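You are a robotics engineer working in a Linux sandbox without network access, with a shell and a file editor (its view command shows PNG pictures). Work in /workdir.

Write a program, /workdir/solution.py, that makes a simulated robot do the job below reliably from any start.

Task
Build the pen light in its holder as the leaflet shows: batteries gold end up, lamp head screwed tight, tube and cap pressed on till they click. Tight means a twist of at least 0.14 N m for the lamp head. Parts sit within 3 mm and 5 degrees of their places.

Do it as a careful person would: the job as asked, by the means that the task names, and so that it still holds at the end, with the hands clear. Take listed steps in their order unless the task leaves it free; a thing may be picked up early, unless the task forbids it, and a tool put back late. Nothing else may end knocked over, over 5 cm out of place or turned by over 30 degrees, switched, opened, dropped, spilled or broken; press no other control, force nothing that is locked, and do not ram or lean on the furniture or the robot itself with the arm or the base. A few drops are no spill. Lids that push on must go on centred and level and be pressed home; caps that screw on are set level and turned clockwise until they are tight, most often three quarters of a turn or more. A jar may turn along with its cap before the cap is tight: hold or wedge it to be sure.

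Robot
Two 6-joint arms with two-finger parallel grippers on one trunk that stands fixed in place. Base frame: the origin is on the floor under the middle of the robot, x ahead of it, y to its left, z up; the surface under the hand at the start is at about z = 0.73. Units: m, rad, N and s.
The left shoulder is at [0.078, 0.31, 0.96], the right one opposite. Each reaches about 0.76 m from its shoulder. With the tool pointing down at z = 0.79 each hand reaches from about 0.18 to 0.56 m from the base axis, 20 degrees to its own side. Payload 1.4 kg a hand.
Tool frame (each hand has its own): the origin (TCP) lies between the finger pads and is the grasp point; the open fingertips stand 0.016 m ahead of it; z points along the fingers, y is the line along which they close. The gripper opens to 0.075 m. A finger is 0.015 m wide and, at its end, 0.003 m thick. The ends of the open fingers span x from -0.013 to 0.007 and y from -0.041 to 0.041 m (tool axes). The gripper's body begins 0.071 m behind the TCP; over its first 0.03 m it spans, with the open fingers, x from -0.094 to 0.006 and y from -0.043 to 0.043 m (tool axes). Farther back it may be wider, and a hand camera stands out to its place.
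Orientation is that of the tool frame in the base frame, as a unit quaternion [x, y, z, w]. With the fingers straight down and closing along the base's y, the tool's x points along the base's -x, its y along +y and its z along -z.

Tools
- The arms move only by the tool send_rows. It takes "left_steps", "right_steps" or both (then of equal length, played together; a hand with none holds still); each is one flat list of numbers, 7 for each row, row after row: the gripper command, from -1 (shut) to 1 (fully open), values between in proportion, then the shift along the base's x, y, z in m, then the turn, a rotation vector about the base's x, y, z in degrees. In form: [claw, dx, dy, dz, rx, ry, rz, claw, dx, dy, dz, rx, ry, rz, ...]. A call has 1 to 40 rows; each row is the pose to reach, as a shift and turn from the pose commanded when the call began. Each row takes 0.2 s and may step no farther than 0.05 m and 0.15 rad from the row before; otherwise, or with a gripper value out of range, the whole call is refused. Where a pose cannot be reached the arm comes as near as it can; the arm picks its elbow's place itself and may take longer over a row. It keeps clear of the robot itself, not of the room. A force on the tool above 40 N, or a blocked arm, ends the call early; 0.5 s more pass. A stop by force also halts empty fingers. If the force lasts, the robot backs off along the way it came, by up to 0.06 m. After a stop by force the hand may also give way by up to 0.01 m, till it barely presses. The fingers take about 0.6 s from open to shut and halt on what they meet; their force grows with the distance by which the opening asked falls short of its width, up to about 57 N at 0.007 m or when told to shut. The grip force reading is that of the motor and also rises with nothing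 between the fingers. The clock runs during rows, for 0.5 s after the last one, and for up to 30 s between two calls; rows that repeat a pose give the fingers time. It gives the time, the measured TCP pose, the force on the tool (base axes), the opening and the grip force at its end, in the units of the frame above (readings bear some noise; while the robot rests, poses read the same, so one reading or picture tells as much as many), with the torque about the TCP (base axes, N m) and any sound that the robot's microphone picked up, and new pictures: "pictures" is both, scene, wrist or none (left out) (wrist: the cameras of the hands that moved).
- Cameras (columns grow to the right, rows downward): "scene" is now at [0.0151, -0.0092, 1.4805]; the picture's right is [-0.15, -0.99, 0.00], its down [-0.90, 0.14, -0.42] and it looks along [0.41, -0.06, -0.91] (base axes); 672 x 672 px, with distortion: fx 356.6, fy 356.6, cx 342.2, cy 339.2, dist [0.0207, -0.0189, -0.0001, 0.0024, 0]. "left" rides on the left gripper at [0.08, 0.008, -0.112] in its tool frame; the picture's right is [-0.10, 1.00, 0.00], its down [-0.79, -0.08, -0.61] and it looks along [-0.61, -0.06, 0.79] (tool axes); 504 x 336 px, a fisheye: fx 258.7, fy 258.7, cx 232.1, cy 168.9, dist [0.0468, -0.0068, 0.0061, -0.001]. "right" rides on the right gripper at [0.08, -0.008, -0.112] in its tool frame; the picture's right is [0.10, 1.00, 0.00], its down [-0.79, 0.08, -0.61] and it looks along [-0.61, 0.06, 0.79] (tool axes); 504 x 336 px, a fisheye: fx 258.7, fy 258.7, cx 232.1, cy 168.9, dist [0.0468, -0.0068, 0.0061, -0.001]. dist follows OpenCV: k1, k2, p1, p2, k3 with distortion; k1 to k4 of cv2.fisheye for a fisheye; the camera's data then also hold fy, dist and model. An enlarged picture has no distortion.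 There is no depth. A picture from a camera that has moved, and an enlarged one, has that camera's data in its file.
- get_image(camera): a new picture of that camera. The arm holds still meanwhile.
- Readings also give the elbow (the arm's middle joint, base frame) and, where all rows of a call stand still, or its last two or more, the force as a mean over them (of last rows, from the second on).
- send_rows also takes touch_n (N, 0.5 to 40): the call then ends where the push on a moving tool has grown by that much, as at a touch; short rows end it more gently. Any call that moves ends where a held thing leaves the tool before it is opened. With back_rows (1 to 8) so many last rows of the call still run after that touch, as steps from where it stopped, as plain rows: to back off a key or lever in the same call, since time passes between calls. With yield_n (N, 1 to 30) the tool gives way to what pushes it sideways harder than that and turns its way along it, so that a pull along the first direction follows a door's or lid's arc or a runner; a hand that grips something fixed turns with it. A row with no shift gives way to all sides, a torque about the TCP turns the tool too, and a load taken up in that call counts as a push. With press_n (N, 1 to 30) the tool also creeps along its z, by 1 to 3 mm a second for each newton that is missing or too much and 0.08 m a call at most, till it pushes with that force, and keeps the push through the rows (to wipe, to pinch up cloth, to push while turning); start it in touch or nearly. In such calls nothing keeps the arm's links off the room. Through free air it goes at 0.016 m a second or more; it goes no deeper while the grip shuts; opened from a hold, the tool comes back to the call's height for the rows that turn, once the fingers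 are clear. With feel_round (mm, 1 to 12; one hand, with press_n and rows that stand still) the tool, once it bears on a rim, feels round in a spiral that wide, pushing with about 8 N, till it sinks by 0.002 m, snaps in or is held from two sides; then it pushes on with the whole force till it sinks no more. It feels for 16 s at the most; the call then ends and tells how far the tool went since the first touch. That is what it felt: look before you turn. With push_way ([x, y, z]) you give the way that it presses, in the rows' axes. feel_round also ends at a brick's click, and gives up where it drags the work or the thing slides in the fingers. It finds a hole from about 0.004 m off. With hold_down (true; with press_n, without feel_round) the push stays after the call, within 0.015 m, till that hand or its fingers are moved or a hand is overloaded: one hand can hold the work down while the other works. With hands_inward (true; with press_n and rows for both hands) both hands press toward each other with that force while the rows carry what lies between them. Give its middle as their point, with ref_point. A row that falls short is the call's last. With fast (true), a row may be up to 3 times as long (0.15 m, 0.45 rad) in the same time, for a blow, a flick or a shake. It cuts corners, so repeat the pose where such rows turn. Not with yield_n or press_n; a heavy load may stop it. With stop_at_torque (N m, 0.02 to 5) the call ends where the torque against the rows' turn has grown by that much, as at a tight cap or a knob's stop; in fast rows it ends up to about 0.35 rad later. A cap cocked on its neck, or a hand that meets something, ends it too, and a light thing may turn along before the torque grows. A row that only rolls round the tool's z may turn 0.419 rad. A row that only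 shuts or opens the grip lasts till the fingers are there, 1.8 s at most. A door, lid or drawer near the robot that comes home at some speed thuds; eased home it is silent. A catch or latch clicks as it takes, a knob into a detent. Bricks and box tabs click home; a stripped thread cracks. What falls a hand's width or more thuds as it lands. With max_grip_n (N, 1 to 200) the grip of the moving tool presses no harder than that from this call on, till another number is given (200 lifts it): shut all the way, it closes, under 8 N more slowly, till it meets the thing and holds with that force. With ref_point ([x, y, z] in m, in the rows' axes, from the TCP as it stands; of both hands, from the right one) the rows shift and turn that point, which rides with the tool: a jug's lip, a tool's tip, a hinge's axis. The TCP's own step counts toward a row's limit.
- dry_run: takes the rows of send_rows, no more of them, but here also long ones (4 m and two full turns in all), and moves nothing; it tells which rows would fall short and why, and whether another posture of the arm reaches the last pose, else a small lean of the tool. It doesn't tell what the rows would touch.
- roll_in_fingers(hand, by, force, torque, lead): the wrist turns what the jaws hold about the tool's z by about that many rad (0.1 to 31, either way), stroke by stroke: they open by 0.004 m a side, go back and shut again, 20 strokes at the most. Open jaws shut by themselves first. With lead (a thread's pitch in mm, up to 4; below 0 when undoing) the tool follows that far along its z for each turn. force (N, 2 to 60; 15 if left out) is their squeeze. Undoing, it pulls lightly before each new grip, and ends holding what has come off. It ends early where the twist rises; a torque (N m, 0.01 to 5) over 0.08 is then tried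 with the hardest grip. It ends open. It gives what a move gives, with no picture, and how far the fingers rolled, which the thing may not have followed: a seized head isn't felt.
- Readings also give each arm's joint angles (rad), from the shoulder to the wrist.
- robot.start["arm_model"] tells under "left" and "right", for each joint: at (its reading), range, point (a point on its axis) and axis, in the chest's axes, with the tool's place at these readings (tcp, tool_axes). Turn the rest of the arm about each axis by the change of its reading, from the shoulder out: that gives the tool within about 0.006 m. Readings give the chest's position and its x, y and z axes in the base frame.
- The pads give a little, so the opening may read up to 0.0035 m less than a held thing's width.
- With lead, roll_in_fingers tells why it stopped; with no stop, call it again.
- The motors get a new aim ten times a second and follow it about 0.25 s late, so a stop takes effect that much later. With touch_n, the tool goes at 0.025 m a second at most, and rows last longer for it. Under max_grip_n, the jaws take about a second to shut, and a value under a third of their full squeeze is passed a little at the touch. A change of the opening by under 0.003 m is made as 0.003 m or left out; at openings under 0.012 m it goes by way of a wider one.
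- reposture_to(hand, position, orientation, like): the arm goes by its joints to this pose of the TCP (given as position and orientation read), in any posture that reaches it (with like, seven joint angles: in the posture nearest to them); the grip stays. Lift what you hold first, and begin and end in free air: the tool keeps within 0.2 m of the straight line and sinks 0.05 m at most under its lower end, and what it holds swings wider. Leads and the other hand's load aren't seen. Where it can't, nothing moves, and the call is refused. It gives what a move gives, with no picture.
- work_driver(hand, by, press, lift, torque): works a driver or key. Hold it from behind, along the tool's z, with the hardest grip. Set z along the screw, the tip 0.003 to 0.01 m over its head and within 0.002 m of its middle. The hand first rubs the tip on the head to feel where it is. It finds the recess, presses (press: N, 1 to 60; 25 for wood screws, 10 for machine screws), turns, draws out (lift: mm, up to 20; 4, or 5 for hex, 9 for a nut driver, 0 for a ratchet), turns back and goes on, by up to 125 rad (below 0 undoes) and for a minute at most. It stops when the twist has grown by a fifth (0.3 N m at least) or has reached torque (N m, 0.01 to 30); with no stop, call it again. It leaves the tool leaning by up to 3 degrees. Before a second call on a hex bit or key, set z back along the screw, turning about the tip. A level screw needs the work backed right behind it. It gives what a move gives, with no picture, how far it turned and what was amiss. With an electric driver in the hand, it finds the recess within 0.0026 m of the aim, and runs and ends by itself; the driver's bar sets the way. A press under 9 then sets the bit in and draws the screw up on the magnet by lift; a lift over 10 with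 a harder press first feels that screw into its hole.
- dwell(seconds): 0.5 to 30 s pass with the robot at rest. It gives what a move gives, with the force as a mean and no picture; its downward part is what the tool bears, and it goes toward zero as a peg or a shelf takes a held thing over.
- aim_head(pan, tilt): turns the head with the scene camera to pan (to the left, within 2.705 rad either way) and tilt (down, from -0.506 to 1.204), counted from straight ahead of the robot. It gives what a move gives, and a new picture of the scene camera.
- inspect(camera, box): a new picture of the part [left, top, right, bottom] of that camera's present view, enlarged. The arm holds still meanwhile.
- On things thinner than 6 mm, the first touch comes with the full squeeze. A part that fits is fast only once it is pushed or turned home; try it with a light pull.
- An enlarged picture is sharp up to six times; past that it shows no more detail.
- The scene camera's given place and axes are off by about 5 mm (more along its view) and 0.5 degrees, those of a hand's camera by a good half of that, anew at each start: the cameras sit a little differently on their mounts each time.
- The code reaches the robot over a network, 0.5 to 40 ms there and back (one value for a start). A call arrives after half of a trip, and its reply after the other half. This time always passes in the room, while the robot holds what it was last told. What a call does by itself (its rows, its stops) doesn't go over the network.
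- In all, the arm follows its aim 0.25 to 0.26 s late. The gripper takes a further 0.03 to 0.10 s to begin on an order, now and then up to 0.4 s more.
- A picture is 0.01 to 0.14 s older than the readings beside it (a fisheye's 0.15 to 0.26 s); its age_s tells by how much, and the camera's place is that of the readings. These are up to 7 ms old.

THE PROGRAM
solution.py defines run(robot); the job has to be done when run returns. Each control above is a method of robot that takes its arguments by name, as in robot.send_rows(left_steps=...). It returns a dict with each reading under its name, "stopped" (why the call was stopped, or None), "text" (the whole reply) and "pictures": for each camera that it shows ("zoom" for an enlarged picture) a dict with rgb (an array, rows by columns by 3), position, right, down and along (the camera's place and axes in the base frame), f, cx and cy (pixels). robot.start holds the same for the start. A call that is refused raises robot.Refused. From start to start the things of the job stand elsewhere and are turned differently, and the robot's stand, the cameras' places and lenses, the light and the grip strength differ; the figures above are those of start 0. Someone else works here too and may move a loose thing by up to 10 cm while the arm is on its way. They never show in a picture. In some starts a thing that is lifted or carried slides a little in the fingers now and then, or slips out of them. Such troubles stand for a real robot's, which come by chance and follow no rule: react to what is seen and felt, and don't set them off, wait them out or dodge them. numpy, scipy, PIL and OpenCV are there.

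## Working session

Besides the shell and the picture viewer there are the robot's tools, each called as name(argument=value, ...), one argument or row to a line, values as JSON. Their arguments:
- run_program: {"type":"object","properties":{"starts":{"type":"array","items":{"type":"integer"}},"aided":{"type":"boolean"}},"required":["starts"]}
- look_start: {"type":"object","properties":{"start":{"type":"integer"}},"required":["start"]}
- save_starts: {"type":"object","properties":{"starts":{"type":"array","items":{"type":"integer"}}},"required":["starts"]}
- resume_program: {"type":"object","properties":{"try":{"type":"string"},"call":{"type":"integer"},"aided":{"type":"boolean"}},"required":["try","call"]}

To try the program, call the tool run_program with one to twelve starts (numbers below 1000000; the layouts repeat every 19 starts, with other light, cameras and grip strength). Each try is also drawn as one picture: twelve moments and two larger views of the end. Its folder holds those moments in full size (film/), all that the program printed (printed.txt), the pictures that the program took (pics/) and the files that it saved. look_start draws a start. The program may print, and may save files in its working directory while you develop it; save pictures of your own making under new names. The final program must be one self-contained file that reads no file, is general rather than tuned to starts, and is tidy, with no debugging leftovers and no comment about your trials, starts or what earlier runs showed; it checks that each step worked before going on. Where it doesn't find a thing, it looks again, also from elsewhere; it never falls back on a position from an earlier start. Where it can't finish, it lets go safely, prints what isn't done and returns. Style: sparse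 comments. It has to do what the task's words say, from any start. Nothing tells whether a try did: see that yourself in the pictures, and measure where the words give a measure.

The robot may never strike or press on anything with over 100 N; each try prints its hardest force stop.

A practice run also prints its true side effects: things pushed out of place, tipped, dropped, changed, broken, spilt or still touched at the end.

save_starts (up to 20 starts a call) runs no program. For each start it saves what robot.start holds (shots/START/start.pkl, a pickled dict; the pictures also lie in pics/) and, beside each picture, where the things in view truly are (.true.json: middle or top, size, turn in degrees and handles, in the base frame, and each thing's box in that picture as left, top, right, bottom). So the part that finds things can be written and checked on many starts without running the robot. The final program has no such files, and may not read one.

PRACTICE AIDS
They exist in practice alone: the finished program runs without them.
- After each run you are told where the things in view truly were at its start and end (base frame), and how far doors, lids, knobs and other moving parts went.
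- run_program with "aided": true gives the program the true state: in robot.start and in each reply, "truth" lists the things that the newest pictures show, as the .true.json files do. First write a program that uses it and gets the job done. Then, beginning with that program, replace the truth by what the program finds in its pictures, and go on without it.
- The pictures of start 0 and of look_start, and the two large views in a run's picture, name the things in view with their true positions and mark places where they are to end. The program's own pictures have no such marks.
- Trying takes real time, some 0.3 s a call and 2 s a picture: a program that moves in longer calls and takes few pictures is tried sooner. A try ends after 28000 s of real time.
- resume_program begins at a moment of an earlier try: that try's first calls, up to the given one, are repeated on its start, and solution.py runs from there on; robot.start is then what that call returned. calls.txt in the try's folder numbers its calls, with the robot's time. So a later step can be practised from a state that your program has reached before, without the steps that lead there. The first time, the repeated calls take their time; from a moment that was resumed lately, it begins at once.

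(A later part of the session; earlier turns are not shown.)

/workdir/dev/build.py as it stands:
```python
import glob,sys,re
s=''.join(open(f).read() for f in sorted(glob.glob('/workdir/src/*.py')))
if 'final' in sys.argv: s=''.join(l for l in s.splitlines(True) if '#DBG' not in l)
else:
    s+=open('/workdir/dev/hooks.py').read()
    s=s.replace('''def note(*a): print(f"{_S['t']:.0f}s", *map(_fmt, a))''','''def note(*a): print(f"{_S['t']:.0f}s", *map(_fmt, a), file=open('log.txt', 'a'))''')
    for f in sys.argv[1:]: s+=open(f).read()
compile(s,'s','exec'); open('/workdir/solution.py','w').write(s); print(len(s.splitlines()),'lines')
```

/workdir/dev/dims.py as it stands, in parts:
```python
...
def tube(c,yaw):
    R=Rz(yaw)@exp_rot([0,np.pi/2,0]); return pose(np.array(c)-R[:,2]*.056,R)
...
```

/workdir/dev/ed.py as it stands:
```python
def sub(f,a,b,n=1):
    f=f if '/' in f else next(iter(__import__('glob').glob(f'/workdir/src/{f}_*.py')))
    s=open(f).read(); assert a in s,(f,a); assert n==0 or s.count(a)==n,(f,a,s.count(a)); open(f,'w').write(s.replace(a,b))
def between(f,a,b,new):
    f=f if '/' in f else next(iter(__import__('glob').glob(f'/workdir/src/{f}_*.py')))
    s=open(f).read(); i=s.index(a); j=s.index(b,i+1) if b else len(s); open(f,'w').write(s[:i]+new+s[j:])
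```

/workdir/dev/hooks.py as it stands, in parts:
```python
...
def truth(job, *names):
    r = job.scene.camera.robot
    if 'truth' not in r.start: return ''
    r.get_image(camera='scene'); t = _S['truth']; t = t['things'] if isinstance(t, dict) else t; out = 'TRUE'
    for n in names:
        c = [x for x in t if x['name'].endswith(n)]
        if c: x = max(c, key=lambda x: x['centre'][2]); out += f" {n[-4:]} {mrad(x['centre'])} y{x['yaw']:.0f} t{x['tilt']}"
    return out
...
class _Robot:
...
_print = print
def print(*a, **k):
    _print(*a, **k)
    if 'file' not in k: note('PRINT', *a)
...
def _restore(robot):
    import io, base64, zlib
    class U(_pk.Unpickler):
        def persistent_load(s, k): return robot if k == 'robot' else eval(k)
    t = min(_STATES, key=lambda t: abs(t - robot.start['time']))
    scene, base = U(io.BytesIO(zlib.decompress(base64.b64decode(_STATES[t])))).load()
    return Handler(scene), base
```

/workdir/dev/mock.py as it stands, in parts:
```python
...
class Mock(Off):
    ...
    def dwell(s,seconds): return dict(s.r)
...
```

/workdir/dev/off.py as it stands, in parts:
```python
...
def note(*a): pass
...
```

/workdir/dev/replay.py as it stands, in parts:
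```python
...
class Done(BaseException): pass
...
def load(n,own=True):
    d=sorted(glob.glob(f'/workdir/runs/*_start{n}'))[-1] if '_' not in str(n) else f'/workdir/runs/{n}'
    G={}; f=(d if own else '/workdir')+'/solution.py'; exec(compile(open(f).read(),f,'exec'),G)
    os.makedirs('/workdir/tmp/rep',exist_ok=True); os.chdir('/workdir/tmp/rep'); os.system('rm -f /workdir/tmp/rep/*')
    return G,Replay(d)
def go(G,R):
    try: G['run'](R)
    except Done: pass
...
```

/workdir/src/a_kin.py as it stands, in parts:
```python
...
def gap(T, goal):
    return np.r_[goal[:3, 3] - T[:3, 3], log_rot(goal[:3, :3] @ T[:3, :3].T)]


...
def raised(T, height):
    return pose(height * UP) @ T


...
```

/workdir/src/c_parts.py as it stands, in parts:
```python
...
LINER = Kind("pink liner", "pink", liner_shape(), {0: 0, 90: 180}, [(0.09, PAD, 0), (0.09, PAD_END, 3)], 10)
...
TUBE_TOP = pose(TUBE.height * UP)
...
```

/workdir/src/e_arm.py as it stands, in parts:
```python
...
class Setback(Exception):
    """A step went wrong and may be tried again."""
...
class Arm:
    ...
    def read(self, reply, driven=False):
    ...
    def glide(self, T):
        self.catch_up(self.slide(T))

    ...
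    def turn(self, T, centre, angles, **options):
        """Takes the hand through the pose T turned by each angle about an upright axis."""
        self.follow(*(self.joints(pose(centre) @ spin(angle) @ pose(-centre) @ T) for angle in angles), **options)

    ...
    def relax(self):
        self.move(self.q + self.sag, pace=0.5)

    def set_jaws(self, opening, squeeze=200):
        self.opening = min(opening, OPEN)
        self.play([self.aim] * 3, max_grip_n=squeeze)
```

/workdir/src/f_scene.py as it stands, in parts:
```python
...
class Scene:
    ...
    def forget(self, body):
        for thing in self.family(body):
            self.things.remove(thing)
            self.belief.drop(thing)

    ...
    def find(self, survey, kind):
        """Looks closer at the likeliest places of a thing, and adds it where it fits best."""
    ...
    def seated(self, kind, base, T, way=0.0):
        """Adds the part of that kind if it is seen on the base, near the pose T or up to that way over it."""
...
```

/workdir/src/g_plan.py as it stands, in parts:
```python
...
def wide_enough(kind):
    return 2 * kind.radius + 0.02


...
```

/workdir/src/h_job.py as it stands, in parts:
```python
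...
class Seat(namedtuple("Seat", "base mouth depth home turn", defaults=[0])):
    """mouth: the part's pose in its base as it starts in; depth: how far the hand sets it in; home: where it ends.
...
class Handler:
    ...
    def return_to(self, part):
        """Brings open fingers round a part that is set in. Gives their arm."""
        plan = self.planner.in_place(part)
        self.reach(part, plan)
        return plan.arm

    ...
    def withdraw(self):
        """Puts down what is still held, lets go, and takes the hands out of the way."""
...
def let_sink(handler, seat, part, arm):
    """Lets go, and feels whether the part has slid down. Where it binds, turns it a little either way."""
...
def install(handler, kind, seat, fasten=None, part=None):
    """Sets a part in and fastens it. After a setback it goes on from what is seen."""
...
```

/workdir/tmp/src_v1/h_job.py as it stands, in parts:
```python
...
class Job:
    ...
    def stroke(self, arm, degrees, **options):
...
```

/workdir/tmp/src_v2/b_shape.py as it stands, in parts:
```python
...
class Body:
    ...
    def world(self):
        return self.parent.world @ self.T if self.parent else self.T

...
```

```bash
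cd /workdir && grep -n -E "TRUE|PLAN pink|depth" runs/073_start51/log.txt | tail -22 | cut -c1-220; ls dev; cat src/f_scene.py
```

```text
47:107s TRUE tube [626, -220, 747] y-153 t90 iner [490, -380, 790] y-90 t0 cap [463, -100, 739] y19 t0
75:177s depth 7.6mm 7.3mm [-1.8 0.1 0.0] [1.6 -0.3]
77:179s depth 21.2mm 21.6mm [-0.2 -0.3 0.0] [0.1 -0.3]
81:199s TRUE tube [626, -220, 747] y-153 t90 iner [490, -380, 790] y-90 t0 cap [463, -100, 739] y19 t0
106:259s depth 6.5mm 6.2mm [-1.0 0.2 0.0] [1.8 -0.1]
108:262s depth 21.4mm 22.2mm [-0.7 0.4 0.0] [0.3 0.0]
112:282s TRUE tube [626, -220, 747] y-153 t90 iner [490, -380, 790] y-90 t0 cap [463, -100, 739] y19 t0
132:353s depth 5.9mm 6.1mm [-0.2 -0.1 0.0] [-0.0 0.0]
161:703s TRUE tube [626, -220, 747] y-153 t90 iner [490, -380, 790] y-90 t0 cap [463, -100, 739] y19 t0
196:825s depth 5.5mm 6.7mm [-0.5 0.2 0.0] [1.6 0.5]
222:916s depth 0.0mm 1.1mm [0.1 0.4 0.0] [-3.5 0.3]
234:950s depth 7.1mm 7.6mm [-0.1 0.0 0.0] [1.6 0.0]
246:986s GAUGE [-1.4 0.2 126.5] TRUE tube [535, -150, 890] y-131 t0 cap [534, -150, 945] y8 t0
256:1066s GAUGE TRUE tube [535, -150, 890] y-131 t0 cap [366, 214, 739] y48 t0
273:1116s TRUE tube [535, -150, 889] y-131 t0 iner [490, -380, 790] y-90 t0 cap [366, 214, 739] y48 t0
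277:1116s PLAN pink liner right 0.5 40 [535, -162, 875] -
294:1179s depth -0.4mm 6.0mm [-0.5 0.1 0.0] [-0.5 0.7]
296:1184s depth -1.5mm -2.6mm [-0.5 0.3 0.0] [-9.7 3.5]
305:1211s depth 8.9mm 9.1mm [-0.1 0.1 0.0] [0.7 -0.5]
307:1214s depth 32.0mm 29.9mm [0.1 -0.9 0.0] [0.4 -0.3]
309:1217s depth 50.9mm 51.3mm [0.0 -1.1 0.0] [0.1 -0.2]
311:1220s depth 69.3mm 69.8mm [-0.2 0.3 0.0] [-0.3 -0.1]
an1.py
an10.py
an11.py
an12.py
an13.py
an14.py
an15.py
an16.py
an17.py
an3.py
an5.py
an6.py
an7.py
an8.py
an9.py
blk.py
build.py
bundle.py
cmd.py
dims.py
dims2.py
ed.py
exp1.py
exp10.py
exp11.py
exp12.py
exp13.py
exp14.py
exp15.py
exp16.py
exp17.py
exp18.py
exp19.py
exp2.py
exp20.py
exp21.py
exp3.py
exp4.py
exp5.py
exp6.py
exp7.py
exp8.py
exp9.py
exphead.py
fing.py
fk.py
fr.py
g
hooks.py
ins
kin.py
kin0.py
l
layouts.json
m
m2
mock.py
mock_extra.py
mont.py
mouth.py
off.py
old_parts.py
old_shape.py
old_vision.py
pics8
plan_test.py
refind.py
replay.py
rp.py
s
st.py
state.py
t
u
vis.py
z.py


# ---------------------------------------------------------------- finding things

BENCH = np.array([[0.21, -0.66], [0.9, 0.66]])
BENCH_MIDDLE = np.array([0.5, 0, TABLE])
CELL = 0.006
ON_TABLE = spread([4, 4, 0.1], [0.2, 0.2, 6])
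IN_HOLDER = spread([0.7, 0.7, 0.1], [0.5, 0.5, 1])


def slippage(part):
    """The covariance of a held part's pose: it slides between the pads and pivots about them."""
    lever = np.eye(6)
    lever[:3, 3:] = np.cross(np.eye(3), part.T[:3, 3] - PAD).T
    return lever @ spread([2.2, 0.3, 2.2], [0.7, 2.5, 0.7]) @ lever.T


def within_reach(point):
    near = min(norm((point - shoulder)[:2]) for shoulder in SHOULDER.values()) < 0.76
    return near and (point[:2] > BENCH[0] - 0.07).all() and (point[:2] < BENCH[1]).all()


def grown(mask, pixels):
    return cv2.dilate(np.uint8(mask > 0), np.ones((2 * pixels + 1, 2 * pixels + 1))) > 0


class Survey:
    """A picture of the bench, split by how its colours differ from the table's."""

    def __init__(self, view, table=None):
        spots = view.project(np.mgrid[0.25:0.7:20j, -0.4:0.4:30j, TABLE:1].reshape(3, 1, -1).T)
        self.view, self.table = view, np.median(view.sample(view.rgb, spots), 0) if table is None else table
        logs = np.log((view.rgb + 6) / (self.table + 6))
        red, blue, light = logs[..., 0] - logs[..., 1], logs[..., 2] - logs[..., 1], logs.mean(2)
        masks = {"pink": (red > 0.25) & (blue > 0.12),
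                 "dark": ((light < -0.9) | (light < -0.5) & (blue > 0.03)) & (np.abs(red) < 0.25),
                 "glass": (blue > 0.15) & (blue < 0.5) & (red < -0.04) & (red > -0.25) & (light > -0.6),
                 "green": (red < -0.1) & (blue < 0),
                 "gold": blue - red < -0.3,
                 "wood": (red + 0.1 * light > 0.05) & (blue < -0.05),
                 "other": (blue > 0.14) | (red < -0.12) | (light < -1)}
        self.masks = {name: ~grown(~grown(mask, 1), 1) for name, mask in masks.items()}
        patches = ndimage.label(self.masks["wood"] | grown(self.masks["green"], 2))[0]
        self.masks["block"] = np.isin(patches, patches[self.masks["green"]])

    def stamp(self, body, family):
        """Weights that favour the colour on a body and its absence round it, and their corner."""
        marks = self.view.draw([body] + family)
        around = grown(marks, 3)
        left, top, wide, high = cv2.boundingRect(np.uint8(around))
        inside, around = (mask[top:top + high, left:left + wide] for mask in (marks == 1, around))
        rim = around & ~inside
        return inside / max(inside.sum(), 1) - rim / max(rim.sum(), 1), left, top

    def patches(self, colour, known):
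        return np.where(grown(self.view.draw(known), 1), 0.4, self.masks[colour]).astype(np.float32)

    def likeness(self, body, family, patches):
        stamp, left, top = self.stamp(body, family)
        return (stamp * patches[top:top + stamp.shape[0], left:left + stamp.shape[1]]).sum()

    def share(self, colour, points):
        """How many of the points show the colour, from 0 to 1."""
        return self.view.sample(np.uint8(self.masks[colour]), self.view.project(points[None])).mean()

    def candidates(self, body, family, patches):
        """Poses on the table whose silhouettes match the patches, best first."""
        view, found = self.view, []
        _, _, stats, middles = cv2.connectedComponentsWithStats(np.uint8(patches == 1))
        for (x, y, wide, high, area), middle in zip(stats[1:], middles[1:]):
            if area < 10 or not within_reach(view.on_level([middle[0], y + high], TABLE)):
                continue
            for T in body.kind.resting_poses(10):
                body.T = pose(TABLE * UP) @ T
                level = body.middle[2]
                body.nudge(view.on_level(middle, level) - body.middle)
                stamp, left, top = self.stamp(body, family)
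                if not 0 < 0.15 * (stamp > 0).sum() < area:
                    break
                anchor = np.clip(np.round(middle).astype(int) - [left, top], 0, np.array(stamp.shape[::-1]) - 1)
                margin = max(stamp.shape)
                x0, y0, x1, y1 = (max(edge - out, 0) for out in (margin, margin // 4) for edge in (x, y))
                match = cv2.filter2D(patches[y0:y + high + margin, x0:x + wide + margin], -1, stamp,
                                     anchor=anchor.tolist())
                window = match[y1 - y0:y - y0 + high + margin // 4, x1 - x0:x - x0 + wide + margin // 4]
                _, score, _, best = cv2.minMaxLoc(window)
                body.nudge(view.on_level(np.add(best, [x1, y1]), level) - body.middle)
                if score > 0.3 and within_reach(body.middle):
                    found.append((score, body.T))
        return [T for _, T in sorted(found, key=lambda pair: -pair[0])]

    def obstacles(self, known, hands):
        """For cells over the bench, the distance to whatever else may be standing on it."""
        view = self.view
        unknown = ~(grown(view.draw(known), 3) | grown(view.draw(hands), 25))
        low, tall = (ndimage.binary_opening(mask & unknown, iterations=2)
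                     for mask in (self.masks["wood"] | self.masks["other"], self.masks["other"]))
        low = ndimage.binary_closing(low, iterations=6)
        cells = np.moveaxis(np.mgrid[BENCH[0, 0]:BENCH[1, 0]:CELL, BENCH[0, 1]:BENCH[1, 1]:CELL, 0:1], 0, -1)[:, :, 0]
        layers = []
        for height in np.arange(0, 0.3, CELL):
            mask = low if height < 0.065 else tall
            layers.append(view.sample(mask.astype(np.uint8), view.project(cells + (TABLE + height) * UP)) > 0)
        filled = np.logical_and.accumulate(np.stack(layers, -1), -1)
        return ndimage.distance_transform_edt(~filled) * CELL - CELL / 2


class Scene:
    """What is known of the bench, kept up to date by pictures."""

    def __init__(self, robot):
        self.belief, self.arms = Belief(), []
        self.arms += [Arm(robot, side, self.belief, self.arms) for side in SIDES]
        self.camera = Camera(robot, "scene", robot.aim_head(pan=0, tilt=0.95)["pictures"]["scene"])
        self.belief.reset(self.camera, spread(3.5, 0.35))
        self.things = []
        self.distances = None

    @property
    def hands(self):
        return [body for arm in self.arms for body in [arm.hand] + arm.fingers]

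    def add(self, body, cov):
        self.things.append(body)
        self.belief.reset(body, cov)
        return body

    def forget(self, body):
        for thing in self.family(body):
            self.things.remove(thing)
            self.belief.drop(thing)

    def family(self, body):
        return [thing for thing in self.things if body in thing.lineage()]

    def loose(self, kind):
        """A thing of that kind that isn't built in, or None."""
        return next((thing for thing in self.things if thing.kind is kind and thing.loose), None)

    def tally(self, views, bodies):
        """How many points of the bodies' outlines the views confirm, and of how many."""
        lines = [Outline(view, body, self.things + self.hands) for view in views for body in bodies]
        return sum(line.support() * len(line) for line in lines), max(sum(map(len, lines)), 20)

    def match(self, views, *groups):
        bodies = sum(groups, [])
        fit = self.belief.fit(bodies + [view.camera for view in views], self.things + self.hands)
        for view in views:
            for group in groups:
                fit.search(view, group)
        fit.refine(views, bodies)
        return fit

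    def confirm(self, views, *groups, need=0.55):
        """Learns from the views if they show each group of bodies about where it is expected."""
        belief = self.belief
        links = [link for body in sum(groups, [view.camera for view in views]) for link in body.lineage()]
        shaky = [(arm.hand, spread(0.3, 0.07)) for arm in self.arms if arm.hand in links]
        shaky += [(arm.held, slippage(arm.held) / 50) for arm in self.arms if arm.held in links]
        settled, best = belief.cov, None
        for doubt in (1, 200):
            belief.cov = settled.copy()
            for body, cov in shaky:
                belief.loosen(body, doubt * cov)
            fit = self.match(views, *groups)
            support = min(np.divide(*self.tally(views, group)) for group in groups)
            if support >= need:
                best, need = (fit, fit.away(), belief.cov), support + 0.06
            fit.undo()
            if support > 0.85 or not shaky:
                break
        belief.cov = settled
        if best:
            fit, change, belief.cov = best
            fit.shift(change)
            belief.absorb(fit)
        return best is not None

    def close_up(self, camera, bodies, margin=0.025):
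        points = np.concatenate([apply(body.world, body.shape.corners) for body in bodies])
        middle = (points.min(0) + points.max(0)) / 2
        return camera.view(middle, norm(points - middle).max() + margin)

    def see(self, camera, *groups, need=0.55):
        return self.confirm([self.close_up(camera, sum(groups, []))], *groups, need=need)

    def find(self, survey, kind):
        """Looks closer at the likeliest places of a thing, and adds it where it fits best."""
        known = self.things + self.hands
        body = self.add(Part(kind, pose()), ON_TABLE)
        family = [self.add(Part(GRIP, NECK, body), IN_HOLDER)] if kind is HOLDER else []
        candidates = survey.candidates(body, family, survey.patches(kind.colour, known))
        for _ in range(7):
            if not candidates:
                break
            middles = np.array([Body(body.shape, T).middle for T in candidates])
            spots = survey.view.on_level(survey.view.project(middles), TABLE)
            near, tilts = norm(spots - spots[0]) < 0.04, np.round([T[2, 2] for T in candidates], 1)
            close = Survey(survey.view.camera.view(middles[0], 0.16), survey.table)
            patches, tried = close.patches(kind.colour, known), []
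            for k in np.concatenate([np.flatnonzero(near & (tilts == tilt))[:8] for tilt in set(tilts)]):
                body.T = candidates[k]
                fit = self.match([close.view], [body] + family)
                seen, count = self.tally([close.view], [body] + family)
                tried.append((k, 2 * seen - count, count, close.likeness(body, family, patches), body.T[2, 2]))
                fit.undo()
            ks, edges, counts, likeness, upright = np.transpose(tried)
            best = np.argmax(edges / counts.max() + 2 * likeness + 0.15 * upright)
            body.T = candidates[int(ks[best])]
            note("try", kind.name, body.middle, *[f"{u:.0f}:{e / c:.2f}/{l:.2f}" for u in set(upright.round()) for _, e, c, l, _ in [max((t for t in tried if round(t[4]) == u), key=lambda t: t[1] / counts.max() + 2 * t[3])]])  #DBG
            if likeness[best] > 0.4 and self.confirm([close.view], [body] + family):
                for slot in SLOTS * (kind is BLOCK):
                    if close.share("green", apply(body.T @ slot, ring(0.002, 0.014))) > 0.3:
                        self.add(Part(BATTERY, slot, body), spread([0.4, 0.4, 0.1], 1.5))
                note("found", kind.name, body.middle, round(np.degrees(np.arccos(np.clip(body.T[2, 2], -1, 1)))), len(self.family(body)))  #DBG
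                return
            candidates = [T for T, done in zip(candidates, near) if not done]
        self.forget(body)

    def search(self, survey):
        """Looks for whatever isn't accounted for."""
        for kind in (LINER, HOLDER, BLOCK, HEAD, TUBE, CAP, BATTERY):
            if sum(thing.kind is kind for thing in self.things) < (len(CHAMBERS) if kind is BATTERY else 1):
                self.find(survey, kind)

    def take_stock(self):
        """Looks over the bench, and finds anew what is no longer where it was."""
        survey = Survey(self.camera.view(BENCH_MIDDLE, 0.56))
        for thing in [thing for thing in self.things if not thing.parent and thing.kind is not HOLDER]:
            family = self.family(thing)
            others = [other for other in self.things + self.hands if other not in family]
            if survey.likeness(thing, family[1:], survey.patches(thing.kind.colour, others)) < 0.3:
                self.forget(thing)
        self.search(survey)
        self.distances = survey.obstacles(self.things, self.hands)

    def seated(self, kind, base, T, way=0.0):
        """Adds the part of that kind if it is seen on the base, near the pose T or up to that way over it."""
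        stack = base.lineage()
        self.belief.loosen(stack[-2], IN_HOLDER)
        if kind is BATTERY:
            view = self.close_up(self.camera, stack)
            part = self.add(Part(kind, T, base), spread(0.5, 1))
            self.confirm([view], stack)
            note("gold", [round(Survey(view, TABLE_COLOUR).share("gold", apply(base.world @ raised(c, -.04), ring(0.0035, kind.height))), 2) for c in CHAMBERS])  #DBG
            there = Survey(view, TABLE_COLOUR).share("gold", apply(part.world, ring(0.0035, kind.height))) > 0.4
        else:
            part = self.add(Part(kind, T, base), spread([1, 1, max(600 * way, 4)], [2, 2, 0]))
            cameras = [arm.camera for arm in self.arms] + [self.camera]
            there = sum(self.see(camera, stack, [part], need=0.5) for camera in cameras) >= 2
        note("seated", there, part.T[:3, 3], part.T[:2, 2] / 1000 * 57.3)  #DBG
        if not there:
            self.forget(part)
        return part if there else None
```

View /workdir/runs/073_start51/film.png

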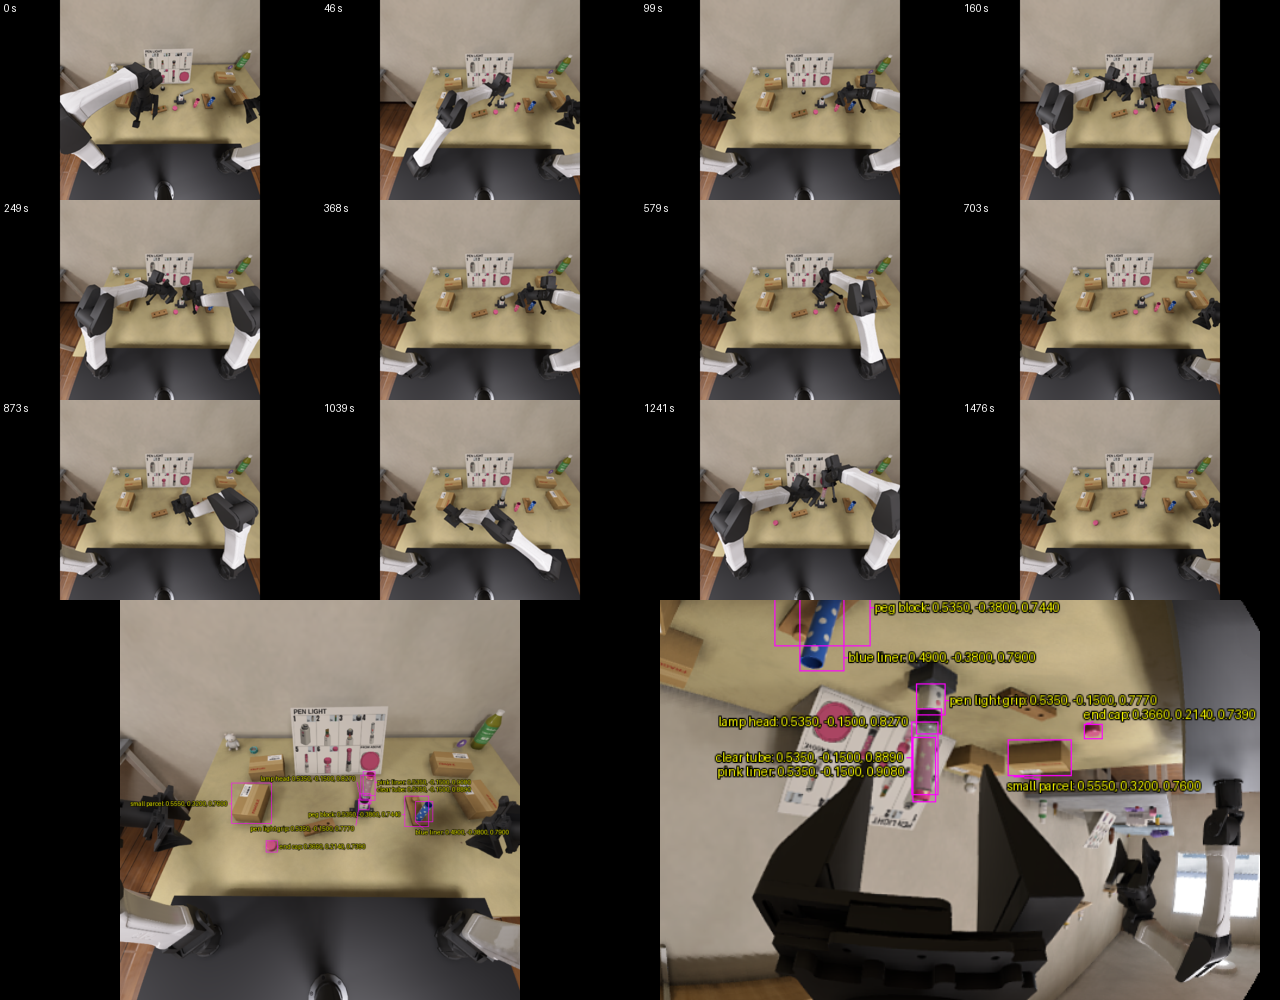

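```bash
cd /workdir && cat > dev/state2.py <<'EOF'
# state2.py RUN FUNC N : replays a run up to the Nth call of the fastening FUNC and writes tmp/state_RUN_FUNC.py
exec(open('/workdir/dev/replay.py').read())
import io,base64,zlib
G,R=load(sys.argv[1]); fn=sys.argv[2]; orig=G[fn]; cnt=[int(sys.argv[3])]
def hook(handler,seat,part,arm):
    cnt[0]-=1
    if cnt[0]==0:
        names={id(v):k for k,v in G.items() if isinstance(v,(type,G['Kind'])) and k[0].isupper() and k not in('Rotation','ConvexHull')}
        class P(pickle.Pickler):
            def persistent_id(s,o):
                if isinstance(o,G['_Robot']): return 'robot'
                if isinstance(o,np.ndarray) and o.dtype==np.uint8: return 'None'
                return names.get(id(o))
        i=max(j for j in range(R.i) if R.L[j][0] not in ("inspect","get_image"))+1
        b=io.BytesIO(); handler.scene.distances=handler.scene.distances.astype(np.float16).round(3); P(b).dump((handler.scene,(seat.base,part,arm)))
        open(f'/workdir/tmp/state_{sys.argv[1]}_{fn}{sys.argv[3]}.py','w').write(f'\n_STATES[{R.L[i-1][2]["time"]:.0f}]={base64.b64encode(zlib.compress(b.getvalue()))!r}\n')
        print(sys.argv[1],'call',i,'time',R.L[i-1][2]['time'])
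        raise Done()
    return orig(handler,seat,part,arm)
G[fn]=hook; G['Scene'].confirm=G['_confirm']; go(G,R)
EOF
time python3 dev/state2.py 073_start51 let_sink 1 | tail -2; ls -la tmp/state_073*
cat > dev/exp22.py <<'EOF'

def run(robot):
    robot=_Robot(robot); H,(tube,part,arm)=_restore(robot); S=H.scene; S.distances=S.distances.astype(np.float32)
    T=lambda s: _print(s, truth(H,'pink liner','tube'), f"w{arm.width*1e3:.1f}")
    try:
        T('start')
        for share in (0.5, -1, 1.2, -1.4):
            arm.relax(); T('relax')
            arm.set_jaws(wide_enough(part.kind)); T('open')
            arm.set_jaws(0, part.kind.squeeze); T('shut')
            arm.turn(arm.hand.T, tube.world[:3, 3], np.linspace(0, share * 22, 8)[1:]); T('turned')
        arm.relax(); arm.set_jaws(wide_enough(part.kind)); T('open')
        for k in range(3):
            robot.dwell(seconds=5); T('dwell')
    except Exception: _print(_tb.format_exc()[-400:])
EOF
python3 dev/build.py tmp/state_073_start51_let_sink1.py dev/exp22.py
```

```text
073_start51 call 578 time 1219.5
-rw-r--r-- 1 agent agent 686887 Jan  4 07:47 tmp/state_073_start51_let_sink1.py
1966 lines
real	1m4.616s
user	1m30.613s
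sys	0m0.400s
```

resume_program(
  try="073_start51",
  call=578,
  aided=true,
)

```text
start 51: the program ran to its end; ended at 1270 s after 42 calls; force stops 0; side effects: none; picture: runs/074_start51/film.png
truly, at the start (base frame, m): slim battery middle [0.436, 0.072, 0.757], turned -73.0 degrees; slim battery middle [0.448, 0.034, 0.757], turned -73.0 degrees; slim battery middle [0.46, -0.004, 0.757], turned -73.0 degrees; pink liner middle [0.484, -0.267, 0.78], turned 175.0 degrees; lamp head middle [0.675, -0.002, 0.748], turned -102.0 degrees; clear tube middle [0.626, -0.22, 0.747], turned -153.0 degrees; end cap middle [0.463, -0.1, 0.739], turned 19.0 degrees; blue liner middle [0.49, -0.38, 0.79], turned -90.0 degrees; battery block middle [0.448, 0.034, 0.739], turned -73.0 degrees; peg block middle [0.535, -0.38, 0.744], turned -90.0 degrees; small parcel middle [0.575, -0.63, 0.76], turned 7.0 degrees; pen light grip middle [0.535, -0.15, 0.777], turned -90.0 degrees; small parcel middle [0.555, 0.32, 0.76], turned -6.0 degrees
truly, at the end (base frame, m): slim battery middle [0.543, -0.149, 0.803], turned -65.0 degrees; slim battery middle [0.53, -0.144, 0.803], turned -110.0 degrees; slim battery middle [0.53, -0.157, 0.803], turned -75.0 degrees; pink liner middle [0.535, -0.15, 0.908], turned 172.0 degrees; lamp head middle [0.535, -0.15, 0.827], turned -121.0 degrees; clear tube middle [0.535, -0.15, 0.889], turned -139.0 degrees; end cap middle [0.366, 0.214, 0.739], turned 48.0 degrees; pen light grip middle [0.535, -0.15, 0.777], turned -92.0 degrees; battery block middle [0.448, 0.033, 0.739], turned -73.0 degrees; blue liner middle [0.49, -0.38, 0.79], turned -90.0 degrees; peg block middle [0.535, -0.38, 0.744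], turned -90.0 degrees; leaflet middle [0.838, -0.053, 0.863], turned -89.0 degrees; small parcel middle [0.555, 0.32, 0.76], turned -6.0 degrees
start TRUE iner [535, -150, 925] y-170 t1 tube [535, -150, 889] y-131 t0 w27.2
relax TRUE iner [535, -150, 925] y-170 t1 tube [535, -150, 889] y-131 t0 w27.2
open TRUE iner [535, -150, 908] y-172 t1 tube [535, -150, 889] y-131 t0 w48.3
shut TRUE iner [536, -150, 908] y-175 t1 tube [536, -150, 889] y-134 t0 w26.7
turned TRUE iner [535, -149, 908] y-166 t1 tube [535, -149, 889] y-125 t0 w26.5
relax TRUE iner [535, -149, 908] y-166 t1 tube [535, -149, 889] y-125 t0 w26.5
open TRUE iner [535, -150, 908] y-166 t1 tube [535, -150, 889] y-126 t0 w48.5
shut TRUE iner [535, -149, 908] y-166 t1 tube [535, -150, 889] y-126 t0 w26.5
turned TRUE iner [535, -150, 908] y176 t1 tube [535, -150, 889] y-139 t0 w26.7
relax TRUE iner [535, -150, 908] y176 t1 tube [535, -150, 889] y-139 t0 w26.7
open TRUE iner [535, -150, 908] y176 t1 tube [535, -150, 889] y-139 t0 w47.8
shut TRUE iner [535, -150, 908] y176 t1 tube [535, -150, 889] y-139 t0 w26.7
turned TRUE iner [535, -149, 908] y-166 t1 tube [535, -150, 889] y-124 t0 w26.5
relax TRUE iner [535, -149, 908] y-166 t1 tube [535, -149, 889] y-124 t0 w26.5
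open TRUE iner [535, -150, 908] y-166 t1 tube [535, -150, 889] y-124 t0 w48.5
shut TRUE iner [534, -149, 908] y-166 t1 tube [535, -150, 889] y-124 t0 w26.5
turned TRUE iner [535, -150, 908] y172 t1 tube [535, -150, 889] y-139 t0 w26.7
open TRUE iner [535, -150, 908] y172 t1 tube [535, -150, 889] y-139 t0 w48.8
dwell TRUE iner [535, -150, 908] y172 t1 tube [535, -150, 889] y-139 t0 w48.8
dwell TRUE iner [535, -150, 908] y172 t1 tube [535, -150, 889] y-139 t0 w48.8
dwell TRUE iner [535, -150, 908] y172 t1 tube [535, -150, 889] y-139 t0 w48.8
```

```bash
cd /workdir && cat > dev/an18.py <<'EOF'
import re,glob,numpy as np
rel=[]
for f in sorted(glob.glob('runs/*/log.txt')):
    t=open(f).read()
    m=[x for x in re.findall(r'TRUE tube \[(\d+), (-?\d+), (\d+)\] y(-?\d+) t(\d+) iner \[(\d+), (-?\d+), (\d+)\] y(-?\d+) t(\d+)',t) if x[7] in('890','889','891')]
    if m:
        x=list(map(int,m[0])); seg=t[t.rfind('PLAN pink liner'):]; seg=seg[:seg.find('seated')]
        d=re.findall(r'depth (-?[\d.]+)mm',seg); n=sum(float(v)<3 for v in d)
        rel.append(x[8]-x[3]); print(f[5:-8],x[8]-x[3],x[4],x[9],n,end=' | ')
rel=np.array(rel); print(len(rel))
for n in (8,10,12,14,16,18,20,24,32,36,48):
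    z=np.exp(1j*np.radians(rel)*n).mean(); print(n, round(abs(z),2), round(np.degrees(np.angle(z))/n,1))
for p in (30,22.5): print(p, np.sort(rel%p))
EOF
python3 dev/an18.py
```

```text
049_start8 188 180 0 0 | 051_start8 90 0 0 2 | 053_start9 -90 0 0 2 | 054_start10 -91 0 0 0 | 054_start13 -60 0 0 2 | 055_start12 -31 0 0 0 | 055_start15 -90 0 0 0 | 055_start18 25 0 0 0 | 055_start19 28 0 0 0 | 055_start22 -90 0 0 0 | 056_start17 212 0 0 2 | 056_start23 -266 0 0 0 | 056_start24 98 0 0 0 | 056_start25 151 0 0 2 | 056_start8 156 0 0 0 | 061_start20 -300 0 0 0 | 061_start26 124 0 0 0 | 061_start28 -62 0 0 0 | 061_start35 -159 0 0 0 | 067_start21 0 0 0 0 | 067_start29 239 0 0 0 | 067_start30 30 0 0 2 | 067_start31 270 0 0 0 | 067_start32 -119 0 0 0 | 067_start33 59 0 0 0 | 067_start34 -114 0 0 2 | 072_start27 -88 0 0 0 | 072_start36 -95 0 0 0 | 072_start37 172 0 0 0 | 072_start38 -90 0 0 10 | 072_start39 -214 0 0 0 | 072_start40 -2 0 0 2 | 072_start41 27 0 0 3 | 072_start42 51 0 0 2 | 072_start43 -59 0 0 2 | 072_start44 -143 0 0 0 | 073_start45 120 0 0 0 | 073_start46 -32 0 0 2 | 073_start47 -150 0 0 2 | 073_start48 -90 0 0 0 | 073_start49 -1 0 0 2 | 073_start50 -62 0 0 2 | 073_start52 39 0 0 0 | 073_start53 -87 0 0 0 | 073_start54 -145 0 0 0 | 073_start55 -67 0 0 0 | 073_start56 150 0 0 0 | 47
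8 0.09 -3.1
10 0.14 -17.1
12 0.7 0.0
14 0.22 -11.2
16 0.09 1.4
18 0.14 -8.9
20 0.08 1.4
24 0.34 -0.2
32 0.11 0.8
36 0.39 -0.4
48 0.42 -0.4
30 [ 0  0  0  0  0  0  0  0  0  0  0  0  0  0  1  1  1  2  2  3  4  4  5  6
  6  7  8  8  9 21 21 22 23 25 25 26 27 28 28 28 28 28 29 29 29 29 29]
22.5 [ 0.   0.   0.   0.   0.   0.   0.   0.   0.5  2.   2.5  3.   4.   4.5
  5.5  5.5  5.5  6.   7.5  7.5  7.5  7.5  8.   8.   8.5  9.5 11.  11.5
 12.5 13.  14.  14.  14.  14.5 14.5 15.  15.  16.  16.  16.5 17.5 20.5
 21.  21.  21.  21.5 21.5]
```

```bash
cd /workdir && python3 - <<'EOF'
exec(open('dev/ed.py').read())
between('h','def let_sink(','def install(','''def let_sink(handler, seat, part, arm):
    """Lets go, and feels whether the part has slid down. Where it binds, turns it on stroke by stroke."""
    if part.T[2, 3] < seat.mouth[2, 3] - seat.home + 0.003:
        return
    arm = arm or handler.return_to(part)
    start = arm.hand.T
    for count in range(8):
        arm.relax()
        arm.set_jaws(wide_enough(part.kind))
        if count:
            arm.glide(start)
        arm.set_jaws(0, part.kind.squeeze)
        note("sink", arm.width, gap(start, arm.hand.T), truth(handler, "pink liner", "tube"))  #DBG
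        if arm.width < part.kind.radius:
            return
        if arm.width > part.kind.radius + seat.base.kind.radius:
            start = raised(start, 0.003)  # the fingers are on the base
        else:
            arm.turn(arm.hand.T, seat.base.world[:3, 3], np.linspace(0, -seat.turn, 8)[1:])
    raise Setback(f"the {part.kind.name} doesn't slide down")


''')
EOF
sed -n '/^def let_sink/,/^def install/p' src/h_job.py | tail -8
cat > dev/exp22.py <<'EOF'

def run(robot):
    robot=_Robot(robot); H,(tube,part,arm)=_restore(robot); S=H.scene; S.distances=S.distances.astype(np.float32)
    T=lambda s: _print(s, truth(H,'pink liner','tube','head'), f"w{arm.width*1e3:.1f}")
    seat=Seat(tube, TUBE_TOP, 0.07, 0.104, turn=22)
    try:
        if MODE==0:
            let_sink(H,seat,part,arm); T('end')
        else:
            H.withdraw(); S.forget(part); part=S.seated(LINER,tube,raised(seat.mouth,-seat.home),0.034)
            install(H,LINER,seat,let_sink,part); T('end')
    except Exception: _print(_tb.format_exc()[-400:])
EOF
echo "MODE=0" > tmp/mode.py; python3 dev/build.py tmp/state_073_start51_let_sink1.py dev/exp22.py tmp/mode.py
```

```text
        if arm.width > part.kind.radius + seat.base.kind.radius:
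            start = raised(start, 0.003)  # the fingers are on the base
        else:
            arm.turn(arm.hand.T, seat.base.world[:3, 3], np.linspace(0, -seat.turn, 8)[1:])
    raise Setback(f"the {part.kind.name} doesn't slide down")


def install(handler, kind, seat, fasten=None, part=None):
1970 lines
```

resume_program(
  try="073_start51",
  call=578,
  aided=true,
)

```text
start 51: the program ran to its end; ended at 1238 s after 11 calls; force stops 0; side effects: none; picture: runs/075_start51/film.png
truly, at the start (base frame, m): slim battery middle [0.436, 0.072, 0.757], turned -73.0 degrees; slim battery middle [0.448, 0.034, 0.757], turned -73.0 degrees; slim battery middle [0.46, -0.004, 0.757], turned -73.0 degrees; pink liner middle [0.484, -0.267, 0.78], turned 175.0 degrees; lamp head middle [0.675, -0.002, 0.748], turned -102.0 degrees; clear tube middle [0.626, -0.22, 0.747], turned -153.0 degrees; end cap middle [0.463, -0.1, 0.739], turned 19.0 degrees; blue liner middle [0.49, -0.38, 0.79], turned -90.0 degrees; battery block middle [0.448, 0.034, 0.739], turned -73.0 degrees; peg block middle [0.535, -0.38, 0.744], turned -90.0 degrees; small parcel middle [0.575, -0.63, 0.76], turned 7.0 degrees; pen light grip middle [0.535, -0.15, 0.777], turned -90.0 degrees; small parcel middle [0.555, 0.32, 0.76], turned -6.0 degrees
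truly, at the end (base frame, m): pink liner middle [0.536, -0.151, 0.89], turned 157.0 degrees; lamp head middle [0.535, -0.15, 0.827], turned -120.0 degrees; clear tube middle [0.535, -0.15, 0.889], turned -144.0 degrees; end cap middle [0.366, 0.214, 0.739], turned 48.0 degrees; battery block middle [0.448, 0.033, 0.739], turned -73.0 degrees; pen light grip middle [0.535, -0.15, 0.777], turned -92.0 degrees; blue liner middle [0.49, -0.38, 0.79], turned -90.0 degrees; peg block middle [0.535, -0.38, 0.744], turned -90.0 degrees; leaflet middle [0.838, -0.053, 0.863], turned -89.0 degrees; small parcel middle [0.555, 0.32, 0.76], turned -6.0 degrees
end TRUE iner [536, -151, 890] y157 t0 tube [535, -150, 889] y-144 t0 head [535, -150, 827] y-120 t0 w0.0
```

```bash
cd /workdir && cut -c1-200 runs/075_start51/log.txt | tail -12; echo "MODE=1" > tmp/mode.py; python3 dev/build.py tmp/state_073_start51_let_sink1.py dev/exp22.py tmp/mode.py
```

```text
1225s sink 26.7mm [0.0 0.0 0.0 0.0 0.0 0.0] TRUE iner [536, -150, 907] y-175 t1 tube [536, -150, 889] y-134 t0
1238s sink 0.00 [-0.4 2.7 1.2 0.4 -0.1 0.6] TRUE iner [536, -151, 890] y157 t0 tube [535, -150, 889] y-144 t0
1970 lines
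```

resume_program(
  try="073_start51",
  call=578,
  aided=true,
)

```text
start 51: the program ran to its end; ended at 1337 s after 72 calls; force stops 0; side effects: none; picture: runs/076_start51/film.png
truly, at the start (base frame, m): slim battery middle [0.436, 0.072, 0.757], turned -73.0 degrees; slim battery middle [0.448, 0.034, 0.757], turned -73.0 degrees; slim battery middle [0.46, -0.004, 0.757], turned -73.0 degrees; pink liner middle [0.484, -0.267, 0.78], turned 175.0 degrees; lamp head middle [0.675, -0.002, 0.748], turned -102.0 degrees; clear tube middle [0.626, -0.22, 0.747], turned -153.0 degrees; end cap middle [0.463, -0.1, 0.739], turned 19.0 degrees; blue liner middle [0.49, -0.38, 0.79], turned -90.0 degrees; battery block middle [0.448, 0.034, 0.739], turned -73.0 degrees; peg block middle [0.535, -0.38, 0.744], turned -90.0 degrees; small parcel middle [0.575, -0.63, 0.76], turned 7.0 degrees; pen light grip middle [0.535, -0.15, 0.777], turned -90.0 degrees; small parcel middle [0.555, 0.32, 0.76], turned -6.0 degrees
truly, at the end (base frame, m): pink liner middle [0.535, -0.151, 0.89], turned 150.0 degrees; lamp head middle [0.535, -0.15, 0.827], turned -119.0 degrees; clear tube middle [0.535, -0.15, 0.889], turned -146.0 degrees; end cap middle [0.366, 0.214, 0.739], turned 48.0 degrees; blue liner middle [0.49, -0.38, 0.79], turned -90.0 degrees; small parcel middle [0.555, 0.32, 0.76], turned -6.0 degrees; peg block middle [0.535, -0.38, 0.744], turned -90.0 degrees; pen light grip middle [0.535, -0.15, 0.777], turned -90.0 degrees
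end TRUE iner [535, -151, 890] y150 t0 tube [535, -150, 889] y-146 t0 head [535, -150, 827] y-119 t0 w21.0
```

```bash
cd /workdir && cut -c1-200 runs/076_start51/log.txt | tail -32
```

```text
1240s    v1 l tube 0.87/504 0.96/196 [0.0 2.0 17.2]  
1240s    v2 r tube 0.83/512 0.90/196 [0.5 -1.7 -1.3] * 
1240s    v3 s tube 0.91/522 0.98/196 [-0.1 0.2 0.1]  
1240s seated True [-0.4 0.1 25.2] [0.7 0.4]
1248s    v4 r iner 0.87/422 [-0.5 -0.3 -0.9]  
1253s    v5 r iner 0.87/196 [-0.1 -0.8 0.6]  
1253s   miss [3.0 -1.2] above 3.1mm lean 0.40
1258s   miss [0.1 -0.6] above 4.1mm lean 1.00
1263s grasp error [0.3 -0.6 2.8 0.3 0.6 0.2]
1267s sink 33.5mm [0.0 0.0 0.0 0.0 0.0 -0.0] TRUE iner [535, -149, 908] y-172 t1 tube [535, -150, 889] y-131 t0
1273s sink 33.3mm [0.7 0.2 2.1 0.1 -0.2 -0.0] TRUE iner [535, -149, 908] y-172 t1 tube [535, -150, 889] y-131 t0
1279s sink 33.0mm [0.2 0.0 1.1 0.0 -0.1 -0.0] TRUE iner [535, -149, 908] y-172 t1 tube [535, -150, 889] y-131 t0
1287s sink 27.0mm [-0.9 -0.4 2.0 -0.1 0.2 -0.0] TRUE iner [535, -150, 908] y-172 t1 tube [535, -150, 889] y-131 t0
1299s sink 32.3mm [1.0 1.7 -0.1 0.4 -0.3 0.4] TRUE iner [534, -146, 908] y168 t2 tube [534, -147, 889] y-144 t1
1306s sink 27.2mm [-0.3 -0.6 1.0 -0.2 0.1 -0.2] TRUE iner [535, -147, 908] y169 t1 tube [535, -148, 889] y-143 t1
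1318s sink 32.0mm [-0.6 0.3 -3.0 0.0 0.2 0.3] TRUE iner [534, -148, 891] y149 t1 tube [535, -147, 889] y-146 t1
1326s sink 0.00 [0.2 0.9 1.0 -0.2 -0.2 -0.2] TRUE iner [535, -151, 890] y150 t0 tube [535, -150, 889] y-146 t0
1335s    v6 l tube 0.84/519 0.74/193 [-1.0 -0.7 -1.6] * 
1335s    v7 r tube 0.85/498 0.77/196 [0.8 -1.7 0.5] * 
1335s    v8 s tube 0.91/521 0.84/196 [0.0 -0.1 0.2]  
1335s seated True [-0.5 -1.0 7.5] [0.2 -0.1]
```

```bash
cd /workdir && python3 - <<'EOF'
exec(open('dev/ed.py').read())
sub('h','''    for count in range(8):
        arm.relax()''','''    for count in range(10):
        arm.relax()''')
sub('h','raised(start, 0.003)  # the fingers','raised(start, 0.004)  # the fingers')
EOF
python3 dev/build.py; df -h . | tail -1
```

```text
1955 lines
/dev/vda        252G  8.0G   74G  10% /
```

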